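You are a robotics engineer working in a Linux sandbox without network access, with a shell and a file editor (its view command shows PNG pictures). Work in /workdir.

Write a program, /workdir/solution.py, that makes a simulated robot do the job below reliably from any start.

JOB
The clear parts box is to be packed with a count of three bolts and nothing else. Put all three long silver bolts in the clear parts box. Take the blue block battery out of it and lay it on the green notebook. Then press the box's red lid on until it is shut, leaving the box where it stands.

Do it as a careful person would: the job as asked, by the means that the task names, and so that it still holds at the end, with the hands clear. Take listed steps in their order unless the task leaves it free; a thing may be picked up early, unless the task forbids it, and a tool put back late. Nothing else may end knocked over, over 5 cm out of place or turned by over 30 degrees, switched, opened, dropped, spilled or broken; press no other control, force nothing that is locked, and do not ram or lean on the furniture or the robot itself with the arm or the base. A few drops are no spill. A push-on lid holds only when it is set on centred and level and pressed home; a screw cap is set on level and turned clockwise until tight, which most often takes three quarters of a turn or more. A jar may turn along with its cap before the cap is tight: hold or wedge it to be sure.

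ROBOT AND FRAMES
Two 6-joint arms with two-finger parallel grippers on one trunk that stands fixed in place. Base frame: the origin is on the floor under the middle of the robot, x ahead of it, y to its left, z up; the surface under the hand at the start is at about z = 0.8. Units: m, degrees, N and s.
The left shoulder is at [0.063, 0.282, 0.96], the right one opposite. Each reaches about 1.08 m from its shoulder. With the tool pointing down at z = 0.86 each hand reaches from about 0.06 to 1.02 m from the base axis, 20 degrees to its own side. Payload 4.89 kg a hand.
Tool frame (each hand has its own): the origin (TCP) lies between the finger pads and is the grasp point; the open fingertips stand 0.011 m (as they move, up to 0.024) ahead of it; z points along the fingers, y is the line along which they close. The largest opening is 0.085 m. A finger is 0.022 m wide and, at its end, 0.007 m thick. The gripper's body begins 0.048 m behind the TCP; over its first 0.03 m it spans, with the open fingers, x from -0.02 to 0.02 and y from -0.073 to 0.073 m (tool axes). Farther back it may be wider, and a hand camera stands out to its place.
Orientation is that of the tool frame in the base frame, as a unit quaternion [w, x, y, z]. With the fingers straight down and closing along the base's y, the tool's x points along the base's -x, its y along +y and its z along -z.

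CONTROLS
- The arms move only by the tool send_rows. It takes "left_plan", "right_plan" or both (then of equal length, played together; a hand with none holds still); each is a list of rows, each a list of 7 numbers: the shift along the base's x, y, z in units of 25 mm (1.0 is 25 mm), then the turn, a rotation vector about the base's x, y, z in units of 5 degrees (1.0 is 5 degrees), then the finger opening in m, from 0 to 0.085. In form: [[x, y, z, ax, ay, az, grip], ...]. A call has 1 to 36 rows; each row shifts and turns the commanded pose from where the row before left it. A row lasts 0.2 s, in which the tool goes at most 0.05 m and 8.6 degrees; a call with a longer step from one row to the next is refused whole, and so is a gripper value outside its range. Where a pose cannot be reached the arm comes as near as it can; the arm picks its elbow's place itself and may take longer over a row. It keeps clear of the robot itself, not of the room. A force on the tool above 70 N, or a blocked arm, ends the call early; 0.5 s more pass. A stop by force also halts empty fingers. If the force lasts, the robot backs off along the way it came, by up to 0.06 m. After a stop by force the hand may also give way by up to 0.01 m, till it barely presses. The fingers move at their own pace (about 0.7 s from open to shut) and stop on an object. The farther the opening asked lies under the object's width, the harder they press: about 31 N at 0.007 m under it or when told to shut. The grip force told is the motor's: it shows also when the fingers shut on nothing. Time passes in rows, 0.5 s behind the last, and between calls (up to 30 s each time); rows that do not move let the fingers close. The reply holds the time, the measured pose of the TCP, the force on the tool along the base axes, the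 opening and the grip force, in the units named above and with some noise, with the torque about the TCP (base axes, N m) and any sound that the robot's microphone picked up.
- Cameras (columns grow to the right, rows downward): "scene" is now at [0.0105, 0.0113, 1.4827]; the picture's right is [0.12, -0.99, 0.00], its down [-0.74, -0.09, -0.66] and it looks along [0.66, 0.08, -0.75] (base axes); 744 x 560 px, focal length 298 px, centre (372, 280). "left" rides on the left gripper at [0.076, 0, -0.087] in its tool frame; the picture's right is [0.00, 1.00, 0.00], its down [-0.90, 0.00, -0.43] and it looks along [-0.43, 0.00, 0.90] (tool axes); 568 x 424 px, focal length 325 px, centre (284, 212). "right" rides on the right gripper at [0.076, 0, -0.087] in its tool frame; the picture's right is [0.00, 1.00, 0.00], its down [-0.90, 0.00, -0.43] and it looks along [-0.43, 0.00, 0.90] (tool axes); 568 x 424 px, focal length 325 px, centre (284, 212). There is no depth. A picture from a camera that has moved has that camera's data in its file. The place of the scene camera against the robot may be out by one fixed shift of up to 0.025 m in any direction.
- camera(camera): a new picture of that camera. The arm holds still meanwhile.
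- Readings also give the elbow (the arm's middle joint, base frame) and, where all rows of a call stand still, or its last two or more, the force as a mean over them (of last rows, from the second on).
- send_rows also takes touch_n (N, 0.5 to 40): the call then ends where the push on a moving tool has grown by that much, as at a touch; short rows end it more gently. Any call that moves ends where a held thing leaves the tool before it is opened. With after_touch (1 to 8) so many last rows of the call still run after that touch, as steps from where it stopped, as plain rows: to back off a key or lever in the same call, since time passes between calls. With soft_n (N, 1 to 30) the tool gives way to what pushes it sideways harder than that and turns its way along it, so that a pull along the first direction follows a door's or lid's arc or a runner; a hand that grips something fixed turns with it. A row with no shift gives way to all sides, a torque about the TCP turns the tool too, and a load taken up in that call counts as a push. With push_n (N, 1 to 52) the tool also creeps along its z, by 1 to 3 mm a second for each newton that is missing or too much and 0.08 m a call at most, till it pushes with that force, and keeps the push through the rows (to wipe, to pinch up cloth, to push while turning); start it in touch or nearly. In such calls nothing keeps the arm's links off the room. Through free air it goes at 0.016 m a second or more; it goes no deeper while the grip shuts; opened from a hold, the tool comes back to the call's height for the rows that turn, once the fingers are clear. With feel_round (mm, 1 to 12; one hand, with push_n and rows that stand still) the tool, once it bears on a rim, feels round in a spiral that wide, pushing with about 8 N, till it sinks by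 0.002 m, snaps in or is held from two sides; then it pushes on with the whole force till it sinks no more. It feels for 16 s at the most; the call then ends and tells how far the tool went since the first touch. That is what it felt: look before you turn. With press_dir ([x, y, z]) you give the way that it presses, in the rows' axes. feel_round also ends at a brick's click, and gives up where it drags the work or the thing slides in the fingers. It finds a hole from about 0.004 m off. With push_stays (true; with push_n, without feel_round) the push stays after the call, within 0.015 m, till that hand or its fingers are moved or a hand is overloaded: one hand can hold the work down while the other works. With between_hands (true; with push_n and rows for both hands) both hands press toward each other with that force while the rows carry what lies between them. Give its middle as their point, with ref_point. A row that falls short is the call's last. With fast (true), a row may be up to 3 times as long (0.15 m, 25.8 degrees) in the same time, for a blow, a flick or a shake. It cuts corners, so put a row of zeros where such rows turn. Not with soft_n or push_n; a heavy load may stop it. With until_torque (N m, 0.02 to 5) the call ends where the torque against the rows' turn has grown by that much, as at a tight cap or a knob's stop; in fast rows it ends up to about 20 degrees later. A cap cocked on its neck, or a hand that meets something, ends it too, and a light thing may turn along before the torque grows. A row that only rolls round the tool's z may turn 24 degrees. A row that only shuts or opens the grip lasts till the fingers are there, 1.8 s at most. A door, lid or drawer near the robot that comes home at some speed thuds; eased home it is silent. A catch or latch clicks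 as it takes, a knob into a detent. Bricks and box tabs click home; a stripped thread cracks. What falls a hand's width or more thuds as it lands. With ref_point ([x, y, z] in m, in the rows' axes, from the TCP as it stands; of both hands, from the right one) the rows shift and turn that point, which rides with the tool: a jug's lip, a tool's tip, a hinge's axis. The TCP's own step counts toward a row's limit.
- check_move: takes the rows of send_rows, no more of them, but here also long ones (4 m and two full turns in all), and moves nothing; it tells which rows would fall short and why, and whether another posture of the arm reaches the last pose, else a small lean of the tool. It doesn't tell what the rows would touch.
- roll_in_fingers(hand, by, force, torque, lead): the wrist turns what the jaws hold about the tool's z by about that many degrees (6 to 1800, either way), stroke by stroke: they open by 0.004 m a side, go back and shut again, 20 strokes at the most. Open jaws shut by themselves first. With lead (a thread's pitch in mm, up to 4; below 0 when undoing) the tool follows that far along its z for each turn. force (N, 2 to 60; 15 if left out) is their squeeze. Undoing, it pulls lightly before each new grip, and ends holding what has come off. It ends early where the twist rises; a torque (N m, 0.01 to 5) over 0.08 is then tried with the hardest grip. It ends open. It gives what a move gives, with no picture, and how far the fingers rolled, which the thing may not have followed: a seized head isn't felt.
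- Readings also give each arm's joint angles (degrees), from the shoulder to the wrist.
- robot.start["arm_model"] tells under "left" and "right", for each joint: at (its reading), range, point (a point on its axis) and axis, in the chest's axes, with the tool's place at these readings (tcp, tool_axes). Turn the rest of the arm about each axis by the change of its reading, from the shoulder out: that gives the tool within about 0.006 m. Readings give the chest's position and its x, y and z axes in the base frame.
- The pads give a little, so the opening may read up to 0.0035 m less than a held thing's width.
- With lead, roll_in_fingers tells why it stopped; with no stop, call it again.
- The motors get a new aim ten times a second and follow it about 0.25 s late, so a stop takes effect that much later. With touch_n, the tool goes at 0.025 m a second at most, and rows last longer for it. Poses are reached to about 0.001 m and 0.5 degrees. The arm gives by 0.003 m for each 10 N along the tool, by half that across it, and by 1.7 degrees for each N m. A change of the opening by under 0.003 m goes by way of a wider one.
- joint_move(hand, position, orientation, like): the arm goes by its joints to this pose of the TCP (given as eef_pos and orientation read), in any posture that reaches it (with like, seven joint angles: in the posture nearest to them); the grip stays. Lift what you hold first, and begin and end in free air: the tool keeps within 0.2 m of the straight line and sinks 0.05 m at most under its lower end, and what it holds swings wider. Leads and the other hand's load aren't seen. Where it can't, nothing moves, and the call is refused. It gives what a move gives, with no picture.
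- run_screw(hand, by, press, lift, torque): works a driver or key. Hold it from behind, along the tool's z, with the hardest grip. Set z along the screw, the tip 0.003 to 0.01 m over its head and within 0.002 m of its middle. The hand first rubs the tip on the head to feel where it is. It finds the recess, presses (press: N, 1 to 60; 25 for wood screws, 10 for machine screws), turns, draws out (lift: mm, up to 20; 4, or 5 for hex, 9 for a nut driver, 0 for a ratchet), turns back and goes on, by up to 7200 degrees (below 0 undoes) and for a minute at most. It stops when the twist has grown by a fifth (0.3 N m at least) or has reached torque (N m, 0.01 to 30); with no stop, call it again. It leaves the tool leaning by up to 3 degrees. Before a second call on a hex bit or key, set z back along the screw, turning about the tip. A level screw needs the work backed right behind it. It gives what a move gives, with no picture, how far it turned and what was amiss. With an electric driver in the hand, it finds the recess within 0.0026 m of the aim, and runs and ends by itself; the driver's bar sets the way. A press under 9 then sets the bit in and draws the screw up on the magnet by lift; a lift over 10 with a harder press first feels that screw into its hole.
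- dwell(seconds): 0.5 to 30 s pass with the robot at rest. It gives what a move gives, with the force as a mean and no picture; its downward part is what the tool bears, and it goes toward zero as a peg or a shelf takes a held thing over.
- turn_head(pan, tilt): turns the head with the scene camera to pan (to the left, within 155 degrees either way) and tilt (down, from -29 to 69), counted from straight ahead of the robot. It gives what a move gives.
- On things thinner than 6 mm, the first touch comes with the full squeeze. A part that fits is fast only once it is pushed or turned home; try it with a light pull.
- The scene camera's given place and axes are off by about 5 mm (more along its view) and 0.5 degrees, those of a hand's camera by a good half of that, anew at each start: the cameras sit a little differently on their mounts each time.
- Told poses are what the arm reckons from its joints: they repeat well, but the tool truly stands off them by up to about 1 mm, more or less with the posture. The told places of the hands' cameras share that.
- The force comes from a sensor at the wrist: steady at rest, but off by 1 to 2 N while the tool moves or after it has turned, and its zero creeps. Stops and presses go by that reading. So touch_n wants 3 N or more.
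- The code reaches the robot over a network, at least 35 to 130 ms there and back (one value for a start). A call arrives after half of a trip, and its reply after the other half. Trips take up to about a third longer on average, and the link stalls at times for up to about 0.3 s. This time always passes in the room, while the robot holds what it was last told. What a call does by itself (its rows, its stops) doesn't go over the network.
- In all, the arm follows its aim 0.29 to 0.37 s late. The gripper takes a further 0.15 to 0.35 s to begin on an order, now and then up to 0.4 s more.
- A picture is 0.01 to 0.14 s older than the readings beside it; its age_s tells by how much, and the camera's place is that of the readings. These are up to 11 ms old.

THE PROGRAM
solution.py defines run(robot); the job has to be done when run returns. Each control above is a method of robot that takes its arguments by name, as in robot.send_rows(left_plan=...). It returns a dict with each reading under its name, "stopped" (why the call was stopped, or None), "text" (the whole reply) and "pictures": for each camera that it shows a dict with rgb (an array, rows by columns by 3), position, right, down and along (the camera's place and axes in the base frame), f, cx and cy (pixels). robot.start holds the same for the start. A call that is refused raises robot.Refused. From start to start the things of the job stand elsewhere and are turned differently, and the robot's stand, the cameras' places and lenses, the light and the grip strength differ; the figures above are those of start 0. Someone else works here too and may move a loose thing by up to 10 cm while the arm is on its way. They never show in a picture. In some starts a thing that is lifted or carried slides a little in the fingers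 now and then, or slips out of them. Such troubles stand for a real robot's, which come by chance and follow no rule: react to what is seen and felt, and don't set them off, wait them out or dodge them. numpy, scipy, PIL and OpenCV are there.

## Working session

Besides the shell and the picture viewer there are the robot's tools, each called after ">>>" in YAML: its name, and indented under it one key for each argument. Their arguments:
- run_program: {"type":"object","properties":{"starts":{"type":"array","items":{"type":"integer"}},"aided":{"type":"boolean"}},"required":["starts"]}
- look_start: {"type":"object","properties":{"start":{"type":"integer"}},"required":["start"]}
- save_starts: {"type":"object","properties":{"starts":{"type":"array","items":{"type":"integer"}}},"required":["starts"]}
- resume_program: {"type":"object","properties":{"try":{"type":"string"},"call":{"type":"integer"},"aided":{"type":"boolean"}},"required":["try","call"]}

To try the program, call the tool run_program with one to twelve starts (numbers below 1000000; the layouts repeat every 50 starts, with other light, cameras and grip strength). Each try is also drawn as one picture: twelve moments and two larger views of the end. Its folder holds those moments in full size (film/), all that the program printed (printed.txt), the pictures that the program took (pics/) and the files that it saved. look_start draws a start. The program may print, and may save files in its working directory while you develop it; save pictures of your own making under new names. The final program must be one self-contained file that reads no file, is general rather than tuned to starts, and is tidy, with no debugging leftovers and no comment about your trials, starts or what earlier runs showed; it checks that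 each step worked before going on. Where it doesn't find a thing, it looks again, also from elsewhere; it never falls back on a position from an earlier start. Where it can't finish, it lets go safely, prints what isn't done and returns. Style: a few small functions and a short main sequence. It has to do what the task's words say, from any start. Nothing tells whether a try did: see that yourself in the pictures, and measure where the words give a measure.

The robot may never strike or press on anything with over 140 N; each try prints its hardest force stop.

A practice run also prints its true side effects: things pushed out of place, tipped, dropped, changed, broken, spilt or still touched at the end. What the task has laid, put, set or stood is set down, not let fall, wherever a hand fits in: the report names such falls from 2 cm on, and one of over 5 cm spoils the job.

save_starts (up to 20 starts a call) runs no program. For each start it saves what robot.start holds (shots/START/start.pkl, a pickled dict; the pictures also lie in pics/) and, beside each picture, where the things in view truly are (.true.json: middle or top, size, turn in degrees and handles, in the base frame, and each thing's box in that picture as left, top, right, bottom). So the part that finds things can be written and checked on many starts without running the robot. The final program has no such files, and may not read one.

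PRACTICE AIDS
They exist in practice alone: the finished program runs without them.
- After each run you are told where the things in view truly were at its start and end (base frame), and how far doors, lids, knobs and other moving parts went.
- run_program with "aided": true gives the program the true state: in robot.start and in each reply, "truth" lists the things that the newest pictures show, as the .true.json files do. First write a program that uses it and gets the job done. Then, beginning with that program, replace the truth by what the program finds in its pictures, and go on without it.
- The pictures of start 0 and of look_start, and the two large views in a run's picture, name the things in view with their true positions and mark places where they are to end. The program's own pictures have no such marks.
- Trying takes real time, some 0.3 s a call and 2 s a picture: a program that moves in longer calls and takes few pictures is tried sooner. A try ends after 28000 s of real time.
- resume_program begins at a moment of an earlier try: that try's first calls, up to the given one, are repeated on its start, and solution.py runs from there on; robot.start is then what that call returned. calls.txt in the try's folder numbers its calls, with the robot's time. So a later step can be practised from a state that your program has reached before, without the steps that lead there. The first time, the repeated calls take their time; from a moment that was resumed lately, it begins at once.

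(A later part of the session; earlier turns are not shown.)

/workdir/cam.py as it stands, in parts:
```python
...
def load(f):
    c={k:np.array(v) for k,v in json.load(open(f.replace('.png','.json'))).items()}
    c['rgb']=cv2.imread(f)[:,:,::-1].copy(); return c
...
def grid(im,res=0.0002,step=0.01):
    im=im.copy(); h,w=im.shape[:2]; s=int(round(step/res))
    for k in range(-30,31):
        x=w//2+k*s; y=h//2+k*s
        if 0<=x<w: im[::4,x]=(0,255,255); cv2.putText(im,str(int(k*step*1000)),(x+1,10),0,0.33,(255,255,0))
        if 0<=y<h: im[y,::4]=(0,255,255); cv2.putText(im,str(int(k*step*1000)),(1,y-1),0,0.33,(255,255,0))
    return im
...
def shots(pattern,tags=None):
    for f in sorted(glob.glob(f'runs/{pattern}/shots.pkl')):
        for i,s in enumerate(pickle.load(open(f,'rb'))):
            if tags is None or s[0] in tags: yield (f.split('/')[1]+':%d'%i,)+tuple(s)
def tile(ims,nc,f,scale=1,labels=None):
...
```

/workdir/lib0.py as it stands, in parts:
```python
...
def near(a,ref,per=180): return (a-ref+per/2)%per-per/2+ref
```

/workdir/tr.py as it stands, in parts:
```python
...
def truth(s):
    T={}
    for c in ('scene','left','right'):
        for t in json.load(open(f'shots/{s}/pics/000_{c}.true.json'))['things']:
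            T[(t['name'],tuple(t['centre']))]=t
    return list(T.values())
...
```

View /workdir/pics/a.png

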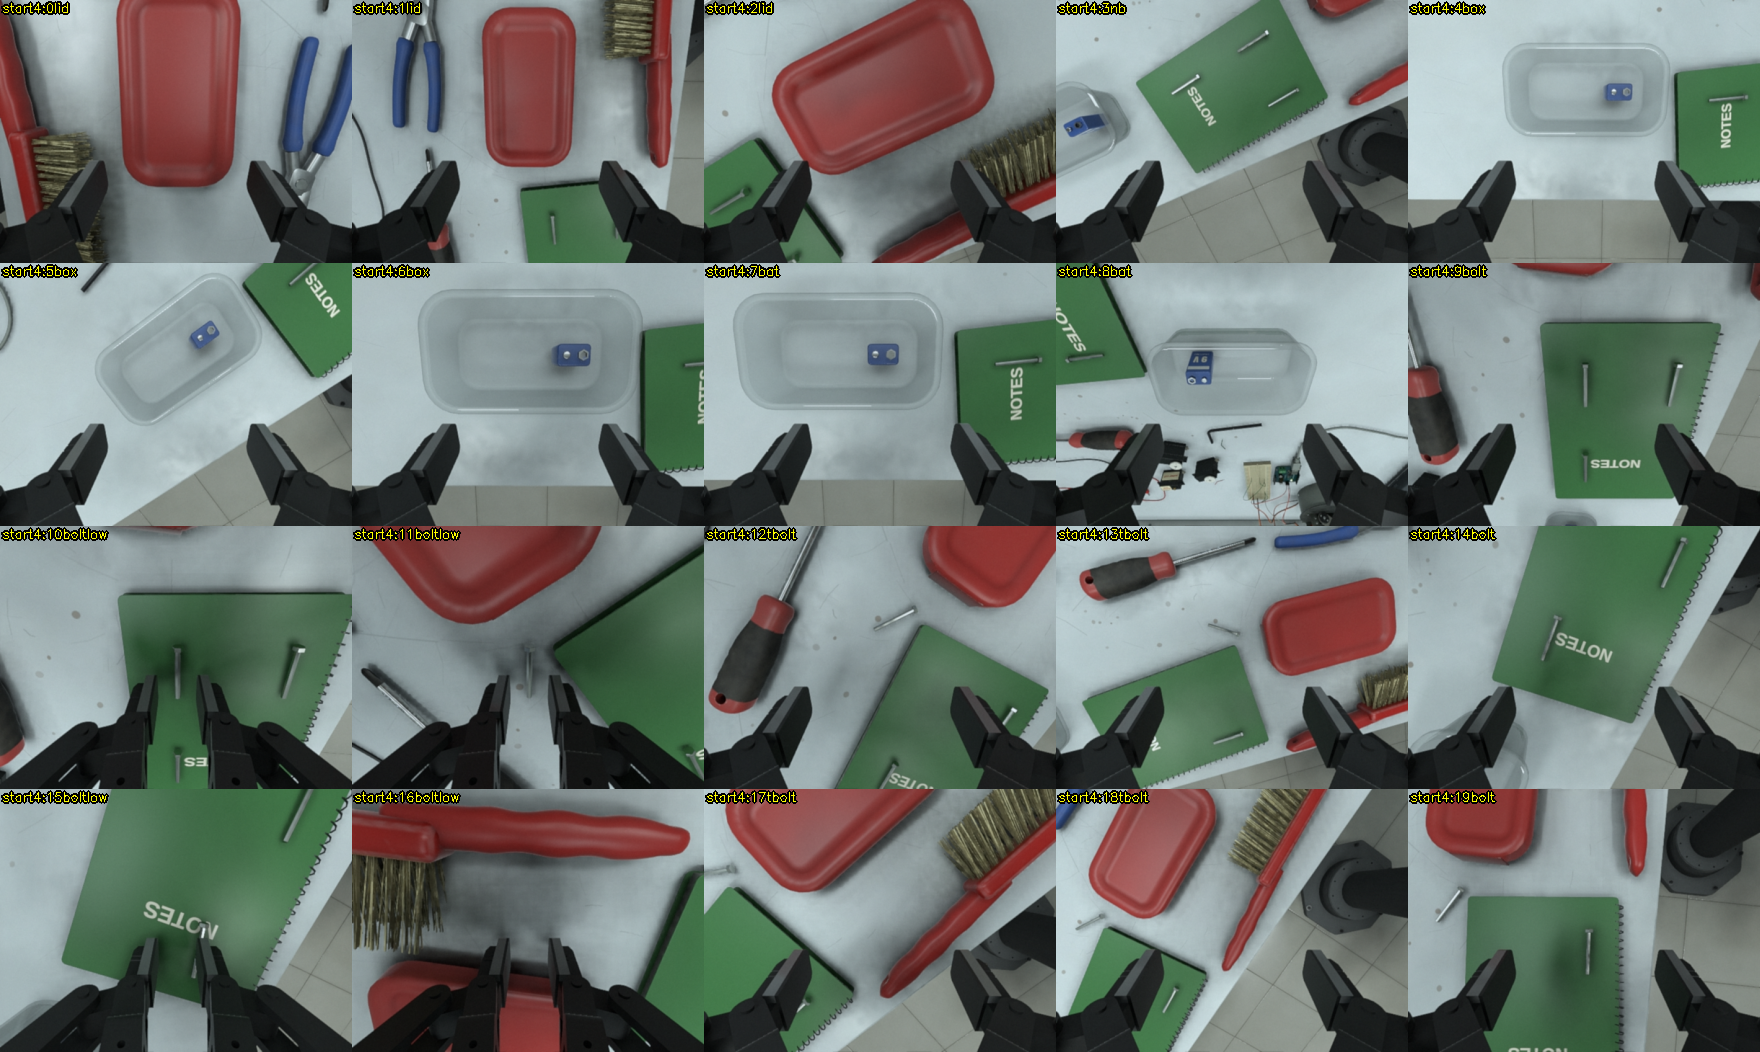

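```bash
cd /workdir && cat > v1.py <<'E'
from cam import *
S=list(shots('010_start4'))
for t in S[0][3]+S[6][3]+S[9][3]:
    if t['name'] in ('lid','clear parts box','block battery','long bolt','notebook'): print(t)
print({k:v for k,v in S[0][2].items() if k!='rgb'}, S[0][4:])
S=list(shots('010_start[3-6]',['box']))[2::3]+list(shots('010_start[3-6]',['lidheld']))[1::8]
tile([s[2]['rgb'] for s in S],3,'pics/a.png',1.1,[s[0][4:]+s[1] for s in S])
E
python3 v1.py
```

```text
{'name': 'long bolt', 'centre': [0.753, -0.072, 0.817], 'size': [0.043, 0.007, 0.008], 'yaw': -129.0, 'tilt': 0, 'foot_top_z': [0.813, 0.821]}
{'name': 'clear parts box', 'centre': [0.94, 0.12, 0.83], 'size': [0.162, 0.09, 0.061], 'yaw': -135.0, 'tilt': 0, 'foot_top_z': [0.8, 0.861]}
{'name': 'long bolt', 'centre': [0.815, 0.006, 0.817], 'size': [0.043, 0.007, 0.008], 'yaw': -129.0, 'tilt': 0, 'foot_top_z': [0.813, 0.821]}
{'name': 'long bolt', 'centre': [0.69, -0.022, 0.817], 'size': [0.043, 0.007, 0.008], 'yaw': -129.0, 'tilt': 0, 'foot_top_z': [0.813, 0.821]}
{'name': 'block battery', 'centre': [0.916, 0.096, 0.828], 'size': [0.026, 0.018, 0.048], 'yaw': -135.0, 'tilt': 0, 'foot_top_z': [0.804, 0.852]}
{'name': 'notebook', 'centre': [0.754, -0.007, 0.806], 'size': [0.155, 0.21, 0.013], 'yaw': -39.0, 'tilt': 0, 'foot_top_z': [0.8, 0.813]}
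{'name': 'lid', 'centre': [0.654, -0.216, 0.818], 'size': [0.17, 0.098, 0.017], 'yaw': -135.0, 'tilt': 0, 'foot_top_z': [0.81, 0.827]}
{'name': 'long bolt', 'centre': [0.753, -0.072, 0.817], 'size': [0.043, 0.007, 0.008], 'yaw': -129.0, 'tilt': 0, 'foot_top_z': [0.813, 0.821]}
{'name': 'clear parts box', 'centre': [0.94, 0.12, 0.83], 'size': [0.162, 0.09, 0.061], 'yaw': -135.0, 'tilt': 0, 'foot_top_z': [0.8, 0.861]}
{'name': 'long bolt', 'centre': [0.815, 0.006, 0.817], 'size': [0.043, 0.007, 0.008], 'yaw': -129.0, 'tilt': 0, 'foot_top_z': [0.813, 0.821]}
{'name': 'long bolt', 'centre': [0.69, -0.022, 0.817], 'size': [0.043, 0.007, 0.008], 'yaw': -129.0, 'tilt': 0, 'foot_top_z': [0.813, 0.821]}
{'name': 'block battery', 'centre': [0.916, 0.096, 0.828], 'size': [0.026, 0.018, 0.048], 'yaw': -135.0, 'tilt': 0, 'foot_top_z': [0.804, 0.852]}
{'name': 'notebook', 'centre': [0.754, -0.007, 0.806], 'size': [0.155, 0.21, 0.013], 'yaw': -39.0, 'tilt': 0, 'foot_top_z': [0.8, 0.813]}
{'name': 'long bolt', 'centre': [0.753, -0.072, 0.817], 'size': [0.043, 0.007, 0.008], 'yaw': -129.0, 'tilt': 0, 'foot_top_z': [0.813, 0.821]}
{'name': 'clear parts box', 'centre': [0.94, 0.12, 0.83], 'size': [0.162, 0.09, 0.061], 'yaw': -135.0, 'tilt': 0, 'foot_top_z': [0.8, 0.861]}
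{'name': 'long bolt', 'centre': [0.815, 0.006, 0.817], 'size': [0.043, 0.007, 0.008], 'yaw': -129.0, 'tilt': 0, 'foot_top_z': [0.813, 0.821]}
{'name': 'long bolt', 'centre': [0.69, -0.022, 0.817], 'size': [0.043, 0.007, 0.008], 'yaw': -129.0, 'tilt': 0, 'foot_top_z': [0.813, 0.821]}
{'name': 'block battery', 'centre': [0.916, 0.096, 0.828], 'size': [0.026, 0.018, 0.048], 'yaw': -135.0, 'tilt': 0, 'foot_top_z': [0.804, 0.852]}
{'name': 'notebook', 'centre': [0.754, -0.007, 0.806], 'size': [0.155, 0.21, 0.013], 'yaw': -39.0, 'tilt': 0, 'foot_top_z': [0.8, 0.813]}
{'name': 'lid', 'centre': [0.654, -0.216, 0.818], 'size': [0.17, 0.098, 0.017], 'yaw': -135.0, 'tilt': 0, 'foot_top_z': [0.81, 0.827]}
{'position': array([ 0.6535, -0.2154,  0.9952]), 'right': array([ 0.7086, -0.7057, -0.0016]), 'down': array([-0.6939, -0.6972,  0.18  ]), 'along': array([-0.1281, -0.1264, -0.9837]), 'f': 324.8, 'cx': 284.0, 'cy': 212.0, 'age_s': 0.022} (array([ 0.6173, -0.2515,  0.8916]), array([[ 0.6815572 ,  0.70854478,  0.1828772 ],
       [ 0.68383278, -0.70566452,  0.18550017],
       [ 0.26048513, -0.00137155, -0.96547689]]), 0.0853)
```

View /workdir/pics/a.png

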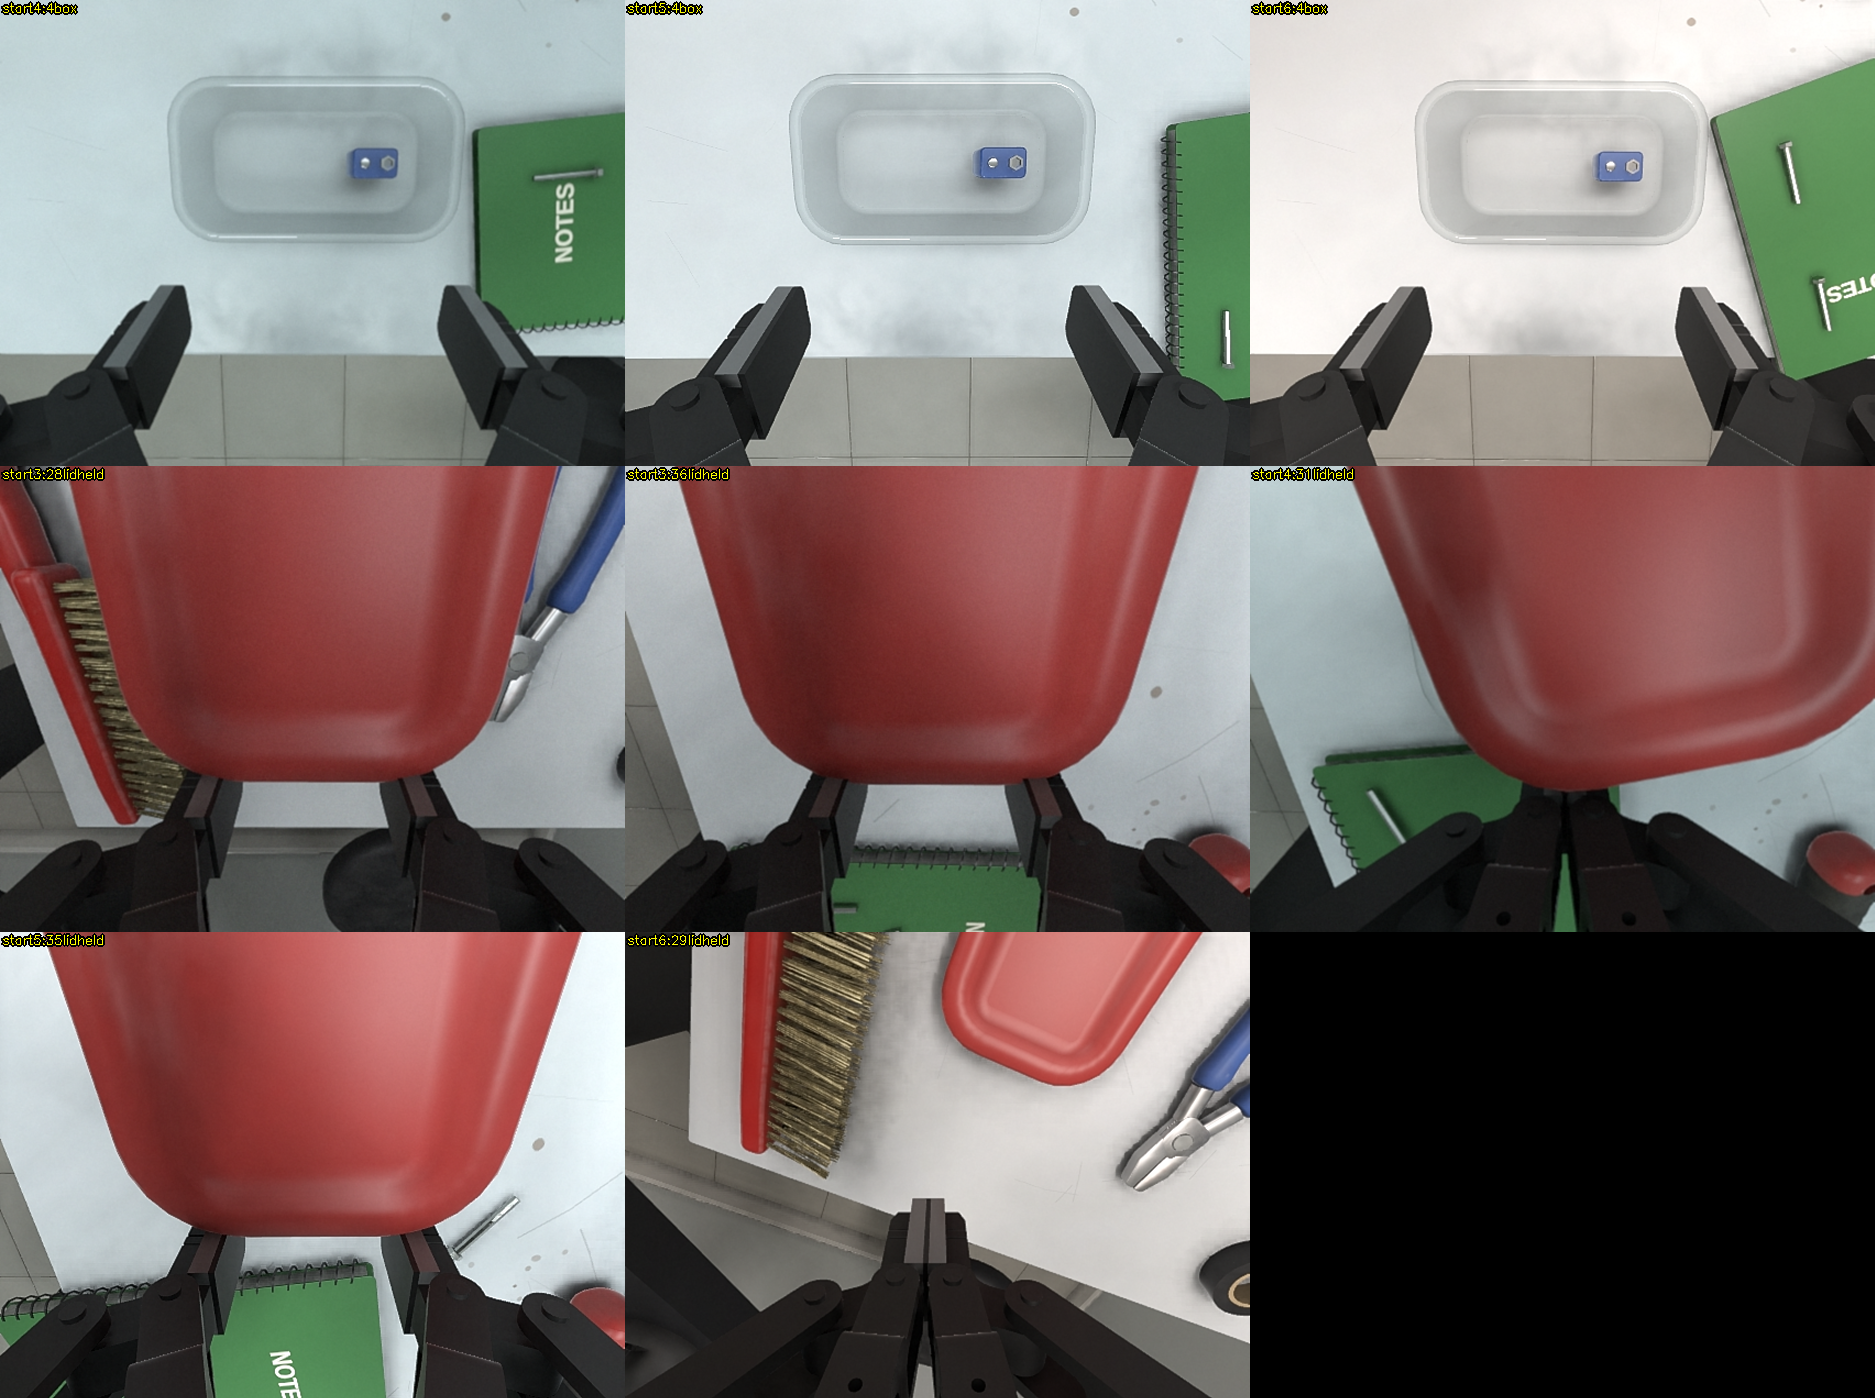

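```bash
cd /workdir && for s in 1 2; do echo == $s; grep -E "HELD|LOST|left the tool|MOVED|END" runs/009_start$s/log.txt | cut -c1-150 | sed 's/F \[.*\] gap/gap/' | tail -62 | head -70; done; echo; grep -E "HELD (c|l)|left the tool|END" runs/009_start7/log.txt runs/009_start8/log.txt | cut -c16-150
```

```text
== 1
MOVED spare servo [1.039, -0.049, 0.821] -110.0 0 box0 5.9
HELD b0 [ 0. -1. 20.] 41.0 25 0.0036
HELD b1 [ 0. -0. 21.] 41.0 25 0.0036
[0.8793 0.1641 0.9054] gap 0.0 stopped in row 11 (left hand): the held thing left the tool; the comma 
MOVED long bolt [0.796, 0.144, 0.803] -3.0 90 b2 19.5
HELD b2 [ 91. -53.  82.] -3.0 90 0.0
LOST
HELD b0 [-0.  1. 21.] -5.0 75 0.004
HELD b1 [-0.  1. 21.] -5.0 73 0.0036
HELD b2 [ 1.  2. 21.] -48.0 73 0.0036
MOVED long bolt [0.931, 0.175, 0.816] -48.0 72 b3 37.7
HELD b3 [ 0.  1. 21.] -48.0 72 0.0036
MOVED long bolt [0.933, 0.177, 0.807] -47.0 90 box 41.9
HELD b0 [-0. -0. 20.] 40.0 8 0.004
HELD b1 [-0. -0. 19.] 40.0 8 0.004
HELD b2 [ 1.  1. 20.] -44.0 22 0.004
MOVED long bolt [0.926, 0.171, 0.817] -45.0 22 b3 60.1
HELD b3 [ 0.  1. 20.] -45.0 22 0.004
MOVED long bolt [0.928, 0.172, 0.807] -45.0 90 box 64.5
HELD b0 [ 1. -0. 20.] 40.0 10 0.004
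HELD b1 [ 0. -0. 20.] 41.0 10 0.004
HELD b2 [ 2. -0. 20.] -44.0 23 0.004
MOVED long bolt [0.918, 0.165, 0.817] -45.0 23 b3 83.1
HELD b3 [ 1.  1. 20.] -45.0 23 0.004
MOVED long bolt [0.91, 0.161, 0.807] -53.0 90 box 87.5
MOVED block battery [0.883, 0.135, 0.828] -135.0 0 c0 96.3
HELD c0 [ 0.  1. 29.] -135.0 0 0.0263
HELD c1 [ 0.  1. 28.] -135.0 0 0.0263
HELD c2 [-0.  1. 29.] -60.0 28 0.0263
HELD c3 [ 0. -0. 29.] 10.0 90 0.0263
MOVED block battery [0.716, 0.017, 0.822] 10.0 90 nbbat 111.9
HELD l0 [-94.  -0.   7.] -135.0 0 0.05
HELD l1 [-93.  -0.   7.] -135.0 0 0.05
[ 0.6516 -0.1308  0.8993] gap 0.0 stopped in row 7 (left hand): the held thing left the tool; the comman 
MOVED lid [0.662, -0.159, 0.82] -135.0 3 l2 135.1
HELD l2 [ 12. -27.  79.] -135.0 3 0.0
HELD l3 [303. -51.  49.] -135.0 3 0.0
== 2
MOVED spare servo [1.11, -0.049, 0.821] -110.0 0 box0 6.1
MOVED long bolt [0.757, -0.047, 0.817] 134.0 0 nb 8.3
MOVED long bolt [0.765, -0.012, 0.816] 136.0 30 boltlow 12.2
HELD b0 [ 0. 82. 21.] 134.0 30 0.0
HELD b1 [-0. 82. 84.] 134.0 30 0.0
LOST
HELD b0 [ 1.  0. 20.] 136.0 4 0.004
HELD b1 [ 0.  3. 84.] 139.0 30 0.0
LOST
HELD b0 [-0. -0. 20.] 140.0 27 0.0035
HELD b1 [-0.  0. 20.] 140.0 27 0.0035
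[0.942  0.1389 0.9064] gap 0.0 stopped in row 8 (left hand): the held thing left the tool; the comman 
MOVED long bolt [0.829, 0.037, 0.816] 135.0 90 b2 42.1
HELD b2 [  33. -151.   86.] 135.0 90 0.0
LOST
HELD b0 [-0.  0. 22.] 137.0 93 0.004
HELD b1 [-0.  0. 21.] 137.0 93 0.004
HELD b2 [ 1.  1. 22.] 138.0 97 0.004
MOVED long bolt [1.002, 0.174, 0.817] 137.0 98 b3 60.3
HELD b3 [-1.  1. 22.] 137.0 98 0.004
MOVED long bolt [1.003, 0.173, 0.807] 138.0 90 box 64.9
HELD b0 [ 1. -0. 20.] 135.0 27 0.0035
HELD b1 [ 1. -0. 20.] 135.0 27 0.0035
[0.9762 0.1665 0.9061] gap 0.0 stopped in row 8 (left hand): the held thing left the tool; the comman 
MOVED long bolt [0.87, 0.045, 0.803] 162.0 30 b2 79.0
HELD b2 [19. 24. 98.] 138.0 90 0.0
LOST
HELD b0 [ 0. -0. 20.] 163.0 15 0.004
MOVED long bolt [0.872, 0.034, 0.803] -161.0 90 b1 91.8
HELD b1 [ -4. -10.  97.] -161.0 90 0.0
LOST
HELD c0 [-0. -0. 29.] -135.0 0 0.0264
HELD c1 [ 0. -1. 28.] -135.0 0 0.0264
HELD c2 [ 1. -1. 28.] -60.0 28 0.0264
HELD c3 [ 0.  1. 29.] 10.0 90 0.0264
MOVED block battery [0.756, -0.009, 0.822] 10.0 90 nbbat 114.5
HELD l0 [-94.  -0.   8.] -135.0 0 0.0499
[ 0.6226 -0.2463  0.8996] gap 0.0 stopped in row 4 (left hand): the held thing left the tool; the comman 
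HELD l1 [-94.  -0.  82.] -135.0 0 0.0
HELD l2 [345. -43.  77.] -135.0 0 0.0
HELD l3 [345. -42.  52.] -135.0 0 0.0

/log.txt:HELD c0 [ 1.  1. 29.] -135.0 0 0.0264
/log.txt:HELD c1 [ 0.  0. 28.] -135.0 0 0.0264
/log.txt:HELD c2 [ 0. -0. 31.] -60.0 27 0.0264
/log.txt:HELD c3 [ 1. -0. 29.] 10.0 89 0.0264
/log.txt:HELD l0 [-94.  -0.   8.] -135.0 0 0.05
/log.txt:HELD l1 [-93.   0.   7.] -135.0 0 0.05
/log.txt:HELD l2 [-94.   0.  13.] -135.0 4 0.05
/log.txt:HELD l3 [-94.   1.  13.] -135.0 4 0.05
/log.txt:END [0.903, 0.154, 0.818] 0
/log.txt:HELD c0 [ 0.  0. 29.] -135.0 0 0.0264
/log.txt:HELD c1 [ 0. -0. 28.] -135.0 0 0.0264
/log.txt:HELD c2 [-0.  0. 29.] -60.0 27 0.0264
/log.txt:HELD c3 [-2.  0. 29.] 10.0 85 0.0264
/log.txt:HELD l0 [-95.  -1.   8.] -135.0 0 0.0499
/log.txt:HELD l1 [-94.  -1.   8.] -135.0 0 0.0499
/log.txt:HELD l2 [-94.  -0.   7.] -136.0 1 0.0499
/log.txt:HELD l3 [-95.  -0.   6.] -136.0 1 0.0499
/log.txt:END [0.872, 0.193, 0.859] 0
```

```bash
cd /workdir && cat > head.py <<'E'
import cv2
import numpy as np
from numpy.linalg import inv, norm
from scipy import ndimage
from scipy.optimize import least_squares
from scipy.spatial.transform import Rotation

TABLE = 0.8


def pose(xyz=(0, 0, 0), yaw=0, pitch=0, roll=0):
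    frame = np.eye(4)
    frame[:3, :3] = Rotation.from_euler("ZYX", [yaw, pitch, roll], degrees=True).as_matrix()
    frame[:3, 3] = xyz
    return frame


def tool(xyz, heading=0, lean=0):
    return pose(xyz, heading, 180 - lean)


def raised(frame, by):
    return pose((0, 0, by)) @ frame


def place(frame, points):
    return np.asarray(points) @ frame[:3, :3].T + frame[:3, 3]


def yaw_of(frame):
    return np.degrees(np.arctan2(frame[1, 0], frame[0, 0]))


def tilt_of(frame):
    return np.degrees(np.arccos(min(frame[2, 2], 1)))
E
cat > see.py <<'E'


def rings(*levels):
    """Points of a body given as rounded rectangles: (length, width, corner radius, height)."""
    angles = np.radians(np.add.outer([0, 90, 180, 270], np.linspace(0.01, 89.99, 7)).ravel())
    ways = np.c_[np.cos(angles), np.sin(angles)]
    return np.vstack([np.c_[np.sign(ways) * [length / 2 - radius, width / 2 - radius] + ways * radius, np.full(28, z)]
                      for length, width, radius, z in levels])


SHAPES = {
    "box": rings((0.162, 0.09, 0.026, 0.0595), (0.14, 0.07, 0.018, 0)),
    "lid": rings((0.166, 0.094, 0.027, 0.027), (0.17, 0.098, 0.029, 0.0235), (0.17, 0.098, 0.029, 0.01)),
    "notebook": rings((0.15, 0.21, 0.002, 0.013)),
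    "battery": rings((0.026, 0.0175, 0.002, 0.022), (0.026, 0.0175, 0.002, -0.022)),
}
COLOURS = {"box": (-1, -1, -1), "lid": (1, -1, 0), "notebook": (-1, 2, -1), "battery": (-1, 0, 1)}


class Picture:
    def __init__(self, shot, mount=np.eye(4)):
        self.rgb = np.float32(shot["rgb"])
        self.told = pose(shot["position"])
        self.told[:3, :3] = np.c_[shot["right"], shot["down"], shot["along"]]
        self.frame = self.told @ mount
        self.focal, self.middle = shot["f"], np.array([shot["cx"], shot["cy"]]) - 0.5

    def project(self, points):
        seen = place(inv(self.frame), points)
        return self.middle + self.focal * seen[..., :2] / np.maximum(seen[..., 2:], 0.01)

    def sample(self, pixels):
        return cv2.remap(self.rgb, np.float32(pixels), None, cv2.INTER_LINEAR, borderValue=[np.nan] * 3)

    def flat(self, frame, half, cell):
        steps = np.arange(-round(half / cell), round(half / cell) + 1) * cell
        points = place(frame, np.dstack(np.meshgrid(steps, steps, 0)))
        return self.sample(self.project(points)), points


def match(picture, name, near, half, cell=0.003):
    shape = place(near, SHAPES[name])
    plane = pose((*near[:2, 3], shape[:, 2].max()))
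    size = int(norm(SHAPES[name], axis=1).max() * 2 / cell)
    view, points = picture.flat(plane, half + size * cell, cell)
    down, right = np.nan_to_num(np.gradient(cv2.GaussianBlur(view @ COLOURS[name], (5, 5), 1)))
    steep = np.hypot(down, right) + 3
    flux = -np.gradient(down / steep, axis=0) - np.gradient(right / steep, axis=1)
    eye, best = place(inv(plane), picture.frame[:3, 3]), (0, None)
    for yaw in range(0, 180, 5):
        turned = pose(yaw=yaw) @ inv(plane) @ near
        rays = place(turned, SHAPES[name]) - eye
        outline = cv2.convexHull(np.int32(np.round((eye - rays * eye[2] / rays[:, 2:])[:, :2] / cell + size)))
        kernel = cv2.fillConvexPoly(np.zeros((2 * size + 1,) * 2), outline, 1) / cv2.arcLength(outline, True)
        _, score, _, (column, row) = cv2.minMaxLoc(cv2.filter2D(flux, -1, kernel)[size:-size, size:-size])
        if score > best[0]:
            best = score, pose(points[row + size, column + size]) @ turned
    return best
E
cat > tv.py <<'E'
exec(open('head.py').read()+open('see.py').read())
from cam import shots,tile,save
import pickle,time,tr
np.set_printoptions(suppress=True,precision=2,linewidth=200)
NAMES={'box':'clear parts box','lid':'lid','notebook':'notebook','battery':'block battery','bolt':'long bolt'}
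def true(T,name):
    r=[t for t in T if t['name']==NAMES[name]]
    if name=='bolt': return r
    if not r: return None
    t=r[0]; c=t['centre']
    return pose((c[0],c[1],{'lid':c[2]-0.018,'battery':c[2]-0.002}.get(name,0.8)),t['yaw'])
def err(f,t): return np.r_[(inv(t)@f)[:3,3]*1000,(yaw_of(f)-yaw_of(t)+90)%180-90]
E
cat > t1.py <<'E'
from tv import *
for s in range(20):
    st=pickle.load(open(f'shots/{s}/start.pkl','rb')); P=Picture(st['pictures']['scene']); T=tr.truth(s); out=[]
    t0=time.time()
    for name in ('box','lid','notebook'):
        t=true(T,name)
        R=[match(P,name,pose((x,y,0.8)),0.1) for x in np.arange(0.4,1.1,0.2) for y in np.arange(-0.5,0.6,0.2)]
        R=[r for r in R if r[1] is not None]
        g=[r for r in R if norm(err(r[1],t)[:2])<50]; b=[r for r in R if norm(err(r[1],t)[:2])>=50]
        g=max(g,key=lambda r:r[0],default=(0,t))
        out.append(f'{name} {g[0]:.2f} {err(g[1],t).round()} other {max(r[0] for r in b):.2f}')
    print(s,' | '.join(out),round(time.time()-t0,1))
E
python3 t1.py; nproc
```

```text
0 box 0.93 [-23.  34.   0.   0.] other 0.76 | lid 0.87 [-4. 33.  0.  0.] other 0.41 | notebook 0.84 [-11.  24.   0.  -2.] other 0.31 8.5
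1 box 0.85 [-23.   5.   0.   0.] other 0.88 | lid 0.87 [-13.  -2.   0.   0.] other 0.34 | notebook 0.85 [  7. -16.   0.   0.] other 0.39 7.5
2 box 0.87 [ -3. -11.   0.   0.] other 0.80 | lid 0.86 [ -0. -16.   0.   0.] other 0.30 | notebook 0.84 [  2. -15.   0.   1.] other 0.47 7.6
3 box 0.90 [-7. 27.  0.  0.] other 0.85 | lid 0.84 [-1. 24.  0.  0.] other 0.28 | notebook 0.82 [ 2. 21.  0. -1.] other 0.30 8.0
4 box 0.90 [-24.  10.   0.   0.] other 0.90 | lid 0.86 [-17.  13.   0.   0.] other 0.45 | notebook 0.82 [13. 14.  0. -1.] other 0.37 8.1
5 box 0.92 [-4.  7.  0.  0.] other 0.75 | lid 0.87 [-1. 10.  0.  0.] other 0.31 | notebook 0.84 [2. 4. 0. 2.] other 0.42 8.2
6 box 0.84 [-8. 16.  0.  0.] other 0.93 | lid 0.87 [-7. 13.  0.  0.] other 0.36 | notebook 0.86 [  5. -14.   0.   0.] other 0.44 8.2
7 box 0.82 [-4.  3.  0. -5.] other 0.93 | lid 0.86 [1. 0. 0. 0.] other 0.35 | notebook 0.84 [ 4. -5.  0. -1.] other 0.46 8.2
8 box 0.90 [-11.  17.   0.   0.] other 0.89 | lid 0.86 [-8. 21.  0.  0.] other 0.35 | notebook 0.83 [ 12. -14.   0.   1.] other 0.34 8.3
9 box 0.92 [-19.  -4.   0.   0.] other 0.90 | lid 0.86 [-6.  1.  0.  0.] other 0.32 | notebook 0.84 [-4.  7.  0.  2.] other 0.48 7.7
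10 box 0.00 [0. 0. 0. 0.] other 0.91 | lid 0.84 [-35.  23.   0.   0.] other 0.39 | notebook 0.78 [21. 43.  0. -2.] other 0.32 7.7
11 box 0.93 [11.  5.  0.  0.] other 0.77 | lid 0.84 [11. 10.  0.  0.] other 0.41 | notebook 0.83 [-10.  -2.   0.  -1.] other 0.44 7.7
12 box 0.91 [-26.  16.   0.   0.] other 0.74 | lid 0.86 [-8.  8.  0.  0.] other 0.40 | notebook 0.82 [10. 16.  0.  0.] other 0.31 7.6
13 box 0.83 [-4.  7.  0. -5.] other 0.75 | lid 0.87 [1. 8. 0. 0.] other 0.48 | notebook 0.86 [ 4. -4.  0.  1.] other 0.31 8.3
14 box 0.84 [-13.   7.   0.  -5.] other 0.87 | lid 0.84 [-9.  2.  0.  0.] other 0.34 | notebook 0.82 [14. -1.  0.  0.] other 0.44 8.0
15 box 0.91 [-20.  -7.   0.   0.] other 0.91 | lid 0.86 [-11.  -6.   0.   0.] other 0.41 | notebook 0.85 [15.  8.  0.  1.] other 0.37 8.0
16 box 0.89 [-15.  22.   0.   0.] other 0.93 | lid 0.87 [-1. 11.  0.  0.] other 0.34 | notebook 0.86 [-2. 11.  0.  1.] other 0.45 8.4
17 box 0.92 [-37.  13.   0.   0.] other 0.92 | lid 0.85 [-21.  11.   0.   0.] other 0.35 | notebook 0.83 [ 26. -13.   0.  -3.] other 0.32 8.2
18 box 0.89 [-24.   8.   0.   0.] other 0.89 | lid 0.86 [-16.  16.   0.   0.] other 0.35 | notebook 0.82 [-13.  10.   0.  -2.] other 0.32 8.2
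19 box 0.85 [-15.   5.   0.   0.] other 0.89 | lid 0.86 [-13.   2.   0.   0.] other 0.34 | notebook 0.84 [15. -4.  0.  0.] other 0.39 8.9
2
```

```bash
cd /workdir && python3 - <<'E'
s=open('see.py').read()
s=s.replace('''def match(''','''def tint(rgb, name):
    layer = rgb @ np.float32(COLOURS[name])
    if name == "box":
        pale = rgb.min(-1)
        layer[pale < 0.5 * np.percentile(np.nan_to_num(pale), 90)] = np.nan
    return layer


def match(''').replace('view @ COLOURS[name]','tint(view, name)').replace('cell=0.003','cell=0.004').replace('np.zeros((2 * size + 1,) * 2)','np.zeros((2 * size + 1,) * 2, np.float32)').replace('(5, 5), 1)','(3, 3), 1)')
open('see.py','w').write(s)
E
sed -i 's/<50/<70/; s/>=50/>=70/' t1.py; python3 t1.py
```

```text
0 box 0.92 [-24.  35.   0.   0.] other 0.55 | lid 0.90 [-6. 35.  0.  0.] other 0.37 | notebook 0.87 [-11.  24.   0.  -2.] other 0.32 6.2
1 box 0.88 [-22.   5.   0.   0.] other 0.60 | lid 0.90 [-15.  -2.   0.   0.] other 0.38 | notebook 0.88 [  5. -16.   0.   0.] other 0.42 5.4
2 box 0.89 [ -0. -11.   0.   0.] other 0.63 | lid 0.89 [ -2. -15.   0.   0.] other 0.30 | notebook 0.84 [  3. -14.   0.   1.] other 0.37 5.4
3 box 0.89 [-11.  28.   0.   0.] other 0.56 | lid 0.88 [ 1. 28.  0.  0.] other 0.31 | notebook 0.85 [ 3. 23.  0. -1.] other 0.32 5.6
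4 box 0.91 [-23.  11.   0.   0.] other 0.55 | lid 0.89 [-18.  13.   0.   0.] other 0.33 | notebook 0.86 [12. 14.  0. -1.] other 0.41 5.8
5 box 0.94 [-7.  7.  0.  0.] other 0.51 | lid 0.90 [-4.  9.  0.  0.] other 0.32 | notebook 0.86 [ 3.  2.  0. -3.] other 0.43 5.6
6 box 0.89 [-11.  16.   0.   0.] other 0.61 | lid 0.89 [-9. 15.  0.  0.] other 0.40 | notebook 0.87 [  4. -11.   0.   0.] other 0.47 5.8
7 box 0.86 [-5.  5.  0.  0.] other 0.55 | lid 0.89 [ 2. -2.  0.  0.] other 0.37 | notebook 0.87 [ 5. -3.  0. -1.] other 0.35 5.5
8 box 0.91 [-13.  18.   0.   0.] other 0.57 | lid 0.89 [-10.  20.   0.   0.] other 0.31 | notebook 0.85 [ 11. -17.   0.   1.] other 0.38 5.6
9 box 0.94 [-18.  -4.   0.   0.] other 0.55 | lid 0.89 [-9.  4.  0.  0.] other 0.34 | notebook 0.87 [-4. 10.  0.  2.] other 0.41 5.6
10 box 0.50 [-11. -18.   0.  85.] other 0.88 | lid 0.88 [-35.  23.   0.   0.] other 0.44 | notebook 0.83 [21. 46.  0.  3.] other 0.35 5.4
11 box 0.93 [10.  7.  0.  0.] other 0.57 | lid 0.88 [11. 12.  0.  0.] other 0.36 | notebook 0.86 [-11.  -3.   0.  -1.] other 0.46 5.3
12 box 0.93 [-28.  17.   0.   0.] other 0.50 | lid 0.89 [-10.  10.   0.   0.] other 0.34 | notebook 0.85 [11. 13.  0.  0.] other 0.34 5.4
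13 box 0.82 [-4. 10.  0.  0.] other 0.53 | lid 0.90 [2. 9. 0. 0.] other 0.35 | notebook 0.87 [ 4. -6.  0.  1.] other 0.34 5.2
14 box 0.82 [-13.   8.   0.   0.] other 0.54 | lid 0.87 [-6.  1.  0.  0.] other 0.38 | notebook 0.83 [12. -2.  0.  0.] other 0.48 5.3
15 box 0.92 [-23.  -6.   0.   0.] other 0.60 | lid 0.89 [-8. -5.  0.  0.] other 0.44 | notebook 0.88 [14.  8.  0.  1.] other 0.39 5.1
16 box 0.91 [-11.  22.   0.   0.] other 0.58 | lid 0.89 [-1. 12.  0.  0.] other 0.38 | notebook 0.88 [-2. 11.  0.  1.] other 0.36 5.2
17 box 0.93 [-37.  12.   0.   0.] other 0.56 | lid 0.87 [-25.  11.   0.   0.] other 0.38 | notebook 0.86 [ 24. -13.   0.  -3.] other 0.33 5.4
18 box 0.91 [-23.   9.   0.   0.] other 0.55 | lid 0.89 [-18.  17.   0.   0.] other 0.39 | notebook 0.82 [-13.  12.   0.  -2.] other 0.37 5.3
19 box 0.88 [-16.   5.   0.   0.] other 0.60 | lid 0.89 [-15.   4.   0.   0.] other 0.36 | notebook 0.86 [16. -5.  0.  0.] other 0.41 5.4
```

```bash
cd /workdir && cat >> see.py <<'E'


def edges(picture, name, frame, reach):
    """Points on the thing's outline, their outward normals in the picture, and the edges found along these."""
    pixels = picture.project(place(frame, SHAPES[name]))
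    hull = cv2.convexHull(np.float32(pixels), returnPoints=False).ravel()
    starts, ends = hull, np.roll(hull, -1)
    sides = pixels[ends] - pixels[starts]
    run = np.r_[0, np.cumsum(norm(sides, axis=1))]
    side, part = np.divmod(np.interp(np.arange(150) / 150 * run[-1], run, np.arange(len(run))), 1)
    side, part = side.astype(int), part[:, None]
    points = SHAPES[name][starts[side]] * (1 - part) + SHAPES[name][ends[side]] * part
    normals = sides[side, ::-1] * [1, -1] / norm(sides[side], axis=1, keepdims=True)
    lines = picture.project(place(frame, points))[:, None] + normals[:, None] * np.arange(-reach, reach, 0.2)[:, None]
    fall = -ndimage.gaussian_filter1d(tint(picture.sample(lines), name), 4, order=1, truncate=2.5) * 5
    shown = np.isfinite(fall[:, fall.shape[1] // 2])
    fall = np.nan_to_num(fall)
    found = shown & (fall.max(1) > 4)
    return points[found], normals[found], lines[np.arange(150), fall.argmax(1)][found], shown.sum()


def nudge(values):
    return pose(values[:3] / 1000, *values[3:])


def fit(pictures, name, frame, free=(0, 1, 3), reaches=(16, 8, 4)):
    def misfits(values):
        change[list(free)] = values
        moved, mount = frame @ nudge(change[:6]), nudge(change[6:])
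        return np.concatenate([np.sum((picture.project(place(picture.frame @ inv(picture.frame @ mount) @ moved, points)) - found) * normals, 1)
                               for picture, (points, normals, found, _) in zip(pictures, pairs)] + [change * PRIOR])
    change = np.zeros(12)
    for reach in reaches:
        pairs = [edges(picture, name, frame, reach) for picture in pictures]
        errors = misfits(least_squares(misfits, np.zeros(len(free)), loss="cauchy", f_scale=reach / 6).x)[:-12]
        frame = frame @ nudge(change[:6])
        for picture in pictures:
            picture.frame = picture.frame @ nudge(change[6:])
    fit.errors = errors
    return np.sum(abs(errors) < 1.5) / max(sum(pair[3] for pair in pairs), 60 * len(pictures)), frame
PRIOR = np.array([0.05] * 3 + [0.1] * 3 + [0.3] * 3 + [5] * 3)
E
cat > t2.py <<'E'
from tv import *
import sys
for s in (3,4,5,6):
    S=list(shots(f'010_start{s}'))
    L=[x for x in S if x[1]=='lid'][:4]
    P=[Picture(x[2]) for x in L]; t=true(L[0][3],'lid')
    for p in P:
        sc,f=match(p,'lid',pose(t[:3,3]+[0.02,0.01,0]),0.1); q,g=fit([p],'lid',f); print('   ',round(sc,2),round(q,2),err(g,t))
    t0=time.time()
    q,g=fit(P,'lid',g,(0,1,3,6,7,8,9,10,11)); M=inv(P[0].told)@P[0].frame
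    print(s,round(q,2),err(g,t),'rms',np.median(abs(fit.errors)).round(2),'mount',M[:3,3]*1000,Rotation.from_matrix(M[:3,:3]).as_rotvec(degrees=True),time.time()-t0)
    for x in S:
        if x[1] in('box','nb'):
            name={'nb':'notebook'}.get(x[1],x[1]); p=Picture(x[2],M); t=true(x[3],name)
            sc,f=match(p,name,pose(t[:3,3]+[0.02,0.01,0]),0.1); q,g=fit([p],name,f); print('   ',name,round(sc,2),round(q,2),err(g,t),np.median(fit.errors).round(2))
E
python3 t2.py
```

```text
    0.7 0.58 [ 1.86 -1.18  0.    0.34]
    0.83 0.53 [2.91 1.86 0.   0.12]
    0.78 0.4 [-2.47  1.1   0.   -1.18]
    0.85 0.66 [-2.28 -0.43  0.   -0.07]
3 1.0 [0.38 0.56 0.   0.21] rms 0.21 mount [ 1.15 -1.09  3.84] [-0.31 -0.12 -0.03] 0.04947042465209961
    notebook 0.64 0.67 [ 2.31 -0.1   0.    0.28] 0.96
    box 0.85 1.0 [0.76 0.05 0.   0.21] -0.43
    box 0.81 0.99 [0.61 0.38 0.   0.21] -0.62
    0.69 1.0 [-2.26  0.83  0.    0.07]
    0.85 1.0 [ 1.63 -0.8   0.    0.1 ]
    0.79 0.99 [1.26 1.49 0.   0.1 ]
    0.85 1.0 [-2.31  0.99  0.    0.12]
4 1.0 [-0.29  0.08  0.    0.09] rms 0.19 mount [-0.19  1.7   0.03] [-0.07 -0.17 -0.04] 0.0442662239074707
    notebook 0.76 0.7 [1.97 0.86 0.   0.2 ] 0.95
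    box 0.7 0.61 [-1.05  0.74  0.   -0.01] -0.88
    box 0.69 0.81 [-0.47  0.57  0.   -0.13] -0.55
    box 0.7 0.56 [-1.02  0.67  0.    0.1 ] -0.61
    0.7 0.6 [-1.56 -1.61  0.    0.28]
    0.8 0.51 [4.75 0.08 0.   0.15]
    0.8 0.4 [ 3.69  2.69  0.   -1.14]
    0.78 0.57 [-2.26 -0.5   0.    0.24]
5 1.0 [ 0.01 -0.32  0.    0.21] rms 0.19 mount [2.03 1.22 3.84] [-0.36 -0.52 -0.2 ] 0.04594087600708008
    notebook 0.72 0.67 [ 1.9  -0.17  0.    0.16] 0.63
    box 0.9 0.98 [ 0.42 -0.57  0.    0.04] -0.53
    box 0.82 0.88 [ 0.97 -0.32  0.   -0.03] -0.5
    box 0.86 0.89 [ 0.59 -0.07  0.   -0.03] -0.54
    0.7 0.69 [-0.88 -2.31  0.   -0.12]
    0.85 0.85 [1.68 2.61 0.   0.37]
    0.8 0.56 [-1.6   2.15  0.    0.7 ]
    0.66 0.99 [ 0.75 -2.93  0.    0.41]
6 1.0 [1.12 0.11 0.   0.11] rms 0.17 mount [ 3.57  1.28 -1.59] [-0.04 -0.21 -0.14] 0.04597187042236328
    notebook 0.75 0.69 [2.86 0.13 0.   0.38] 0.8
    box 0.8 0.93 [0.61 1.3  0.   0.11] -0.62
    box 0.75 0.98 [1.11 0.88 0.   0.02] -0.62
    box 0.65 0.9 [0.64 0.87 0.   0.07] -0.51
```

```bash
cd /workdir && cat >> tv.py <<'E'
_true=true
def true(T,name):
    t=_true(T,name)
    if name in('box','lid') and t is not None:
        B=pose(yaw=45); u=place(inv(B),t[:3,3]); v=u.copy(); v[:2]=np.round(u[:2]/0.005)*0.005
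        if norm(u-v)<0.0008: t[:3,3]=place(B,v)
    return t
E
cat > t3.py <<'E'
from tv import *
import matplotlib; matplotlib.use('Agg'); import matplotlib.pyplot as plt
fig,ax=plt.subplots(4,1,figsize=(16,13))
def show(a,p,name,g):
    pts,n,fo,_=edges(p,name,g,5); W=place(g,pts); e=np.sum((fo-p.project(W))*n,1)*place(inv(p.frame),W)[:,2]/p.focal*1000
    a.plot(np.degrees(np.arctan2(pts[:,1],pts[:,0])),e,'.',ms=3); a.set_ylim(-2,2); a.grid(True); a.set_title(name)
for s in (3,4,5,6):
    S=list(shots(f'010_start{s}'))
    L=[x for x in S if x[1]=='lid'][:4]+[x for x in S if x[1]=='lidpre'][:2]
    P=[Picture(x[2]) for x in L]; t=true(L[0][3],'lid')
    q,g=fit(P,'lid',t,(0,1,3,6,7,8,9,10,11)); M=inv(P[0].told)@P[0].frame
    print(s,round(q,2),err(g,t),'rms',np.median(abs(fit.errors)).round(2),'mount',M[:3,3]*1000,Rotation.from_matrix(M[:3,:3]).as_rotvec(degrees=True),[p.told[2,3] for p in P])
    for k,p in enumerate(P): show(ax[int(k>3)],p,'lid',g)
    for x in S:
        if x[1] in('box','nb'):
            name={'nb':'notebook'}.get(x[1],x[1]); p=Picture(x[2],M); t=true(x[3],name)
            q,g=fit([p],name,t); print('   ',name,round(q,2),err(g,t),np.median(fit.errors).round(2)); show(ax[2 if name=='box' else 3],p,name,g)
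plt.tight_layout(); plt.savefig('pics/a.png',dpi=80)
E
python3 t3.py
```

```text
Traceback (most recent call last):
  File "/workdir/t3.py", line 2, in <module>
    import matplotlib; matplotlib.use('Agg'); import matplotlib.pyplot as plt
    ^^^^^^^^^^^^^^^^^
ModuleNotFoundError: No module named 'matplotlib'
```

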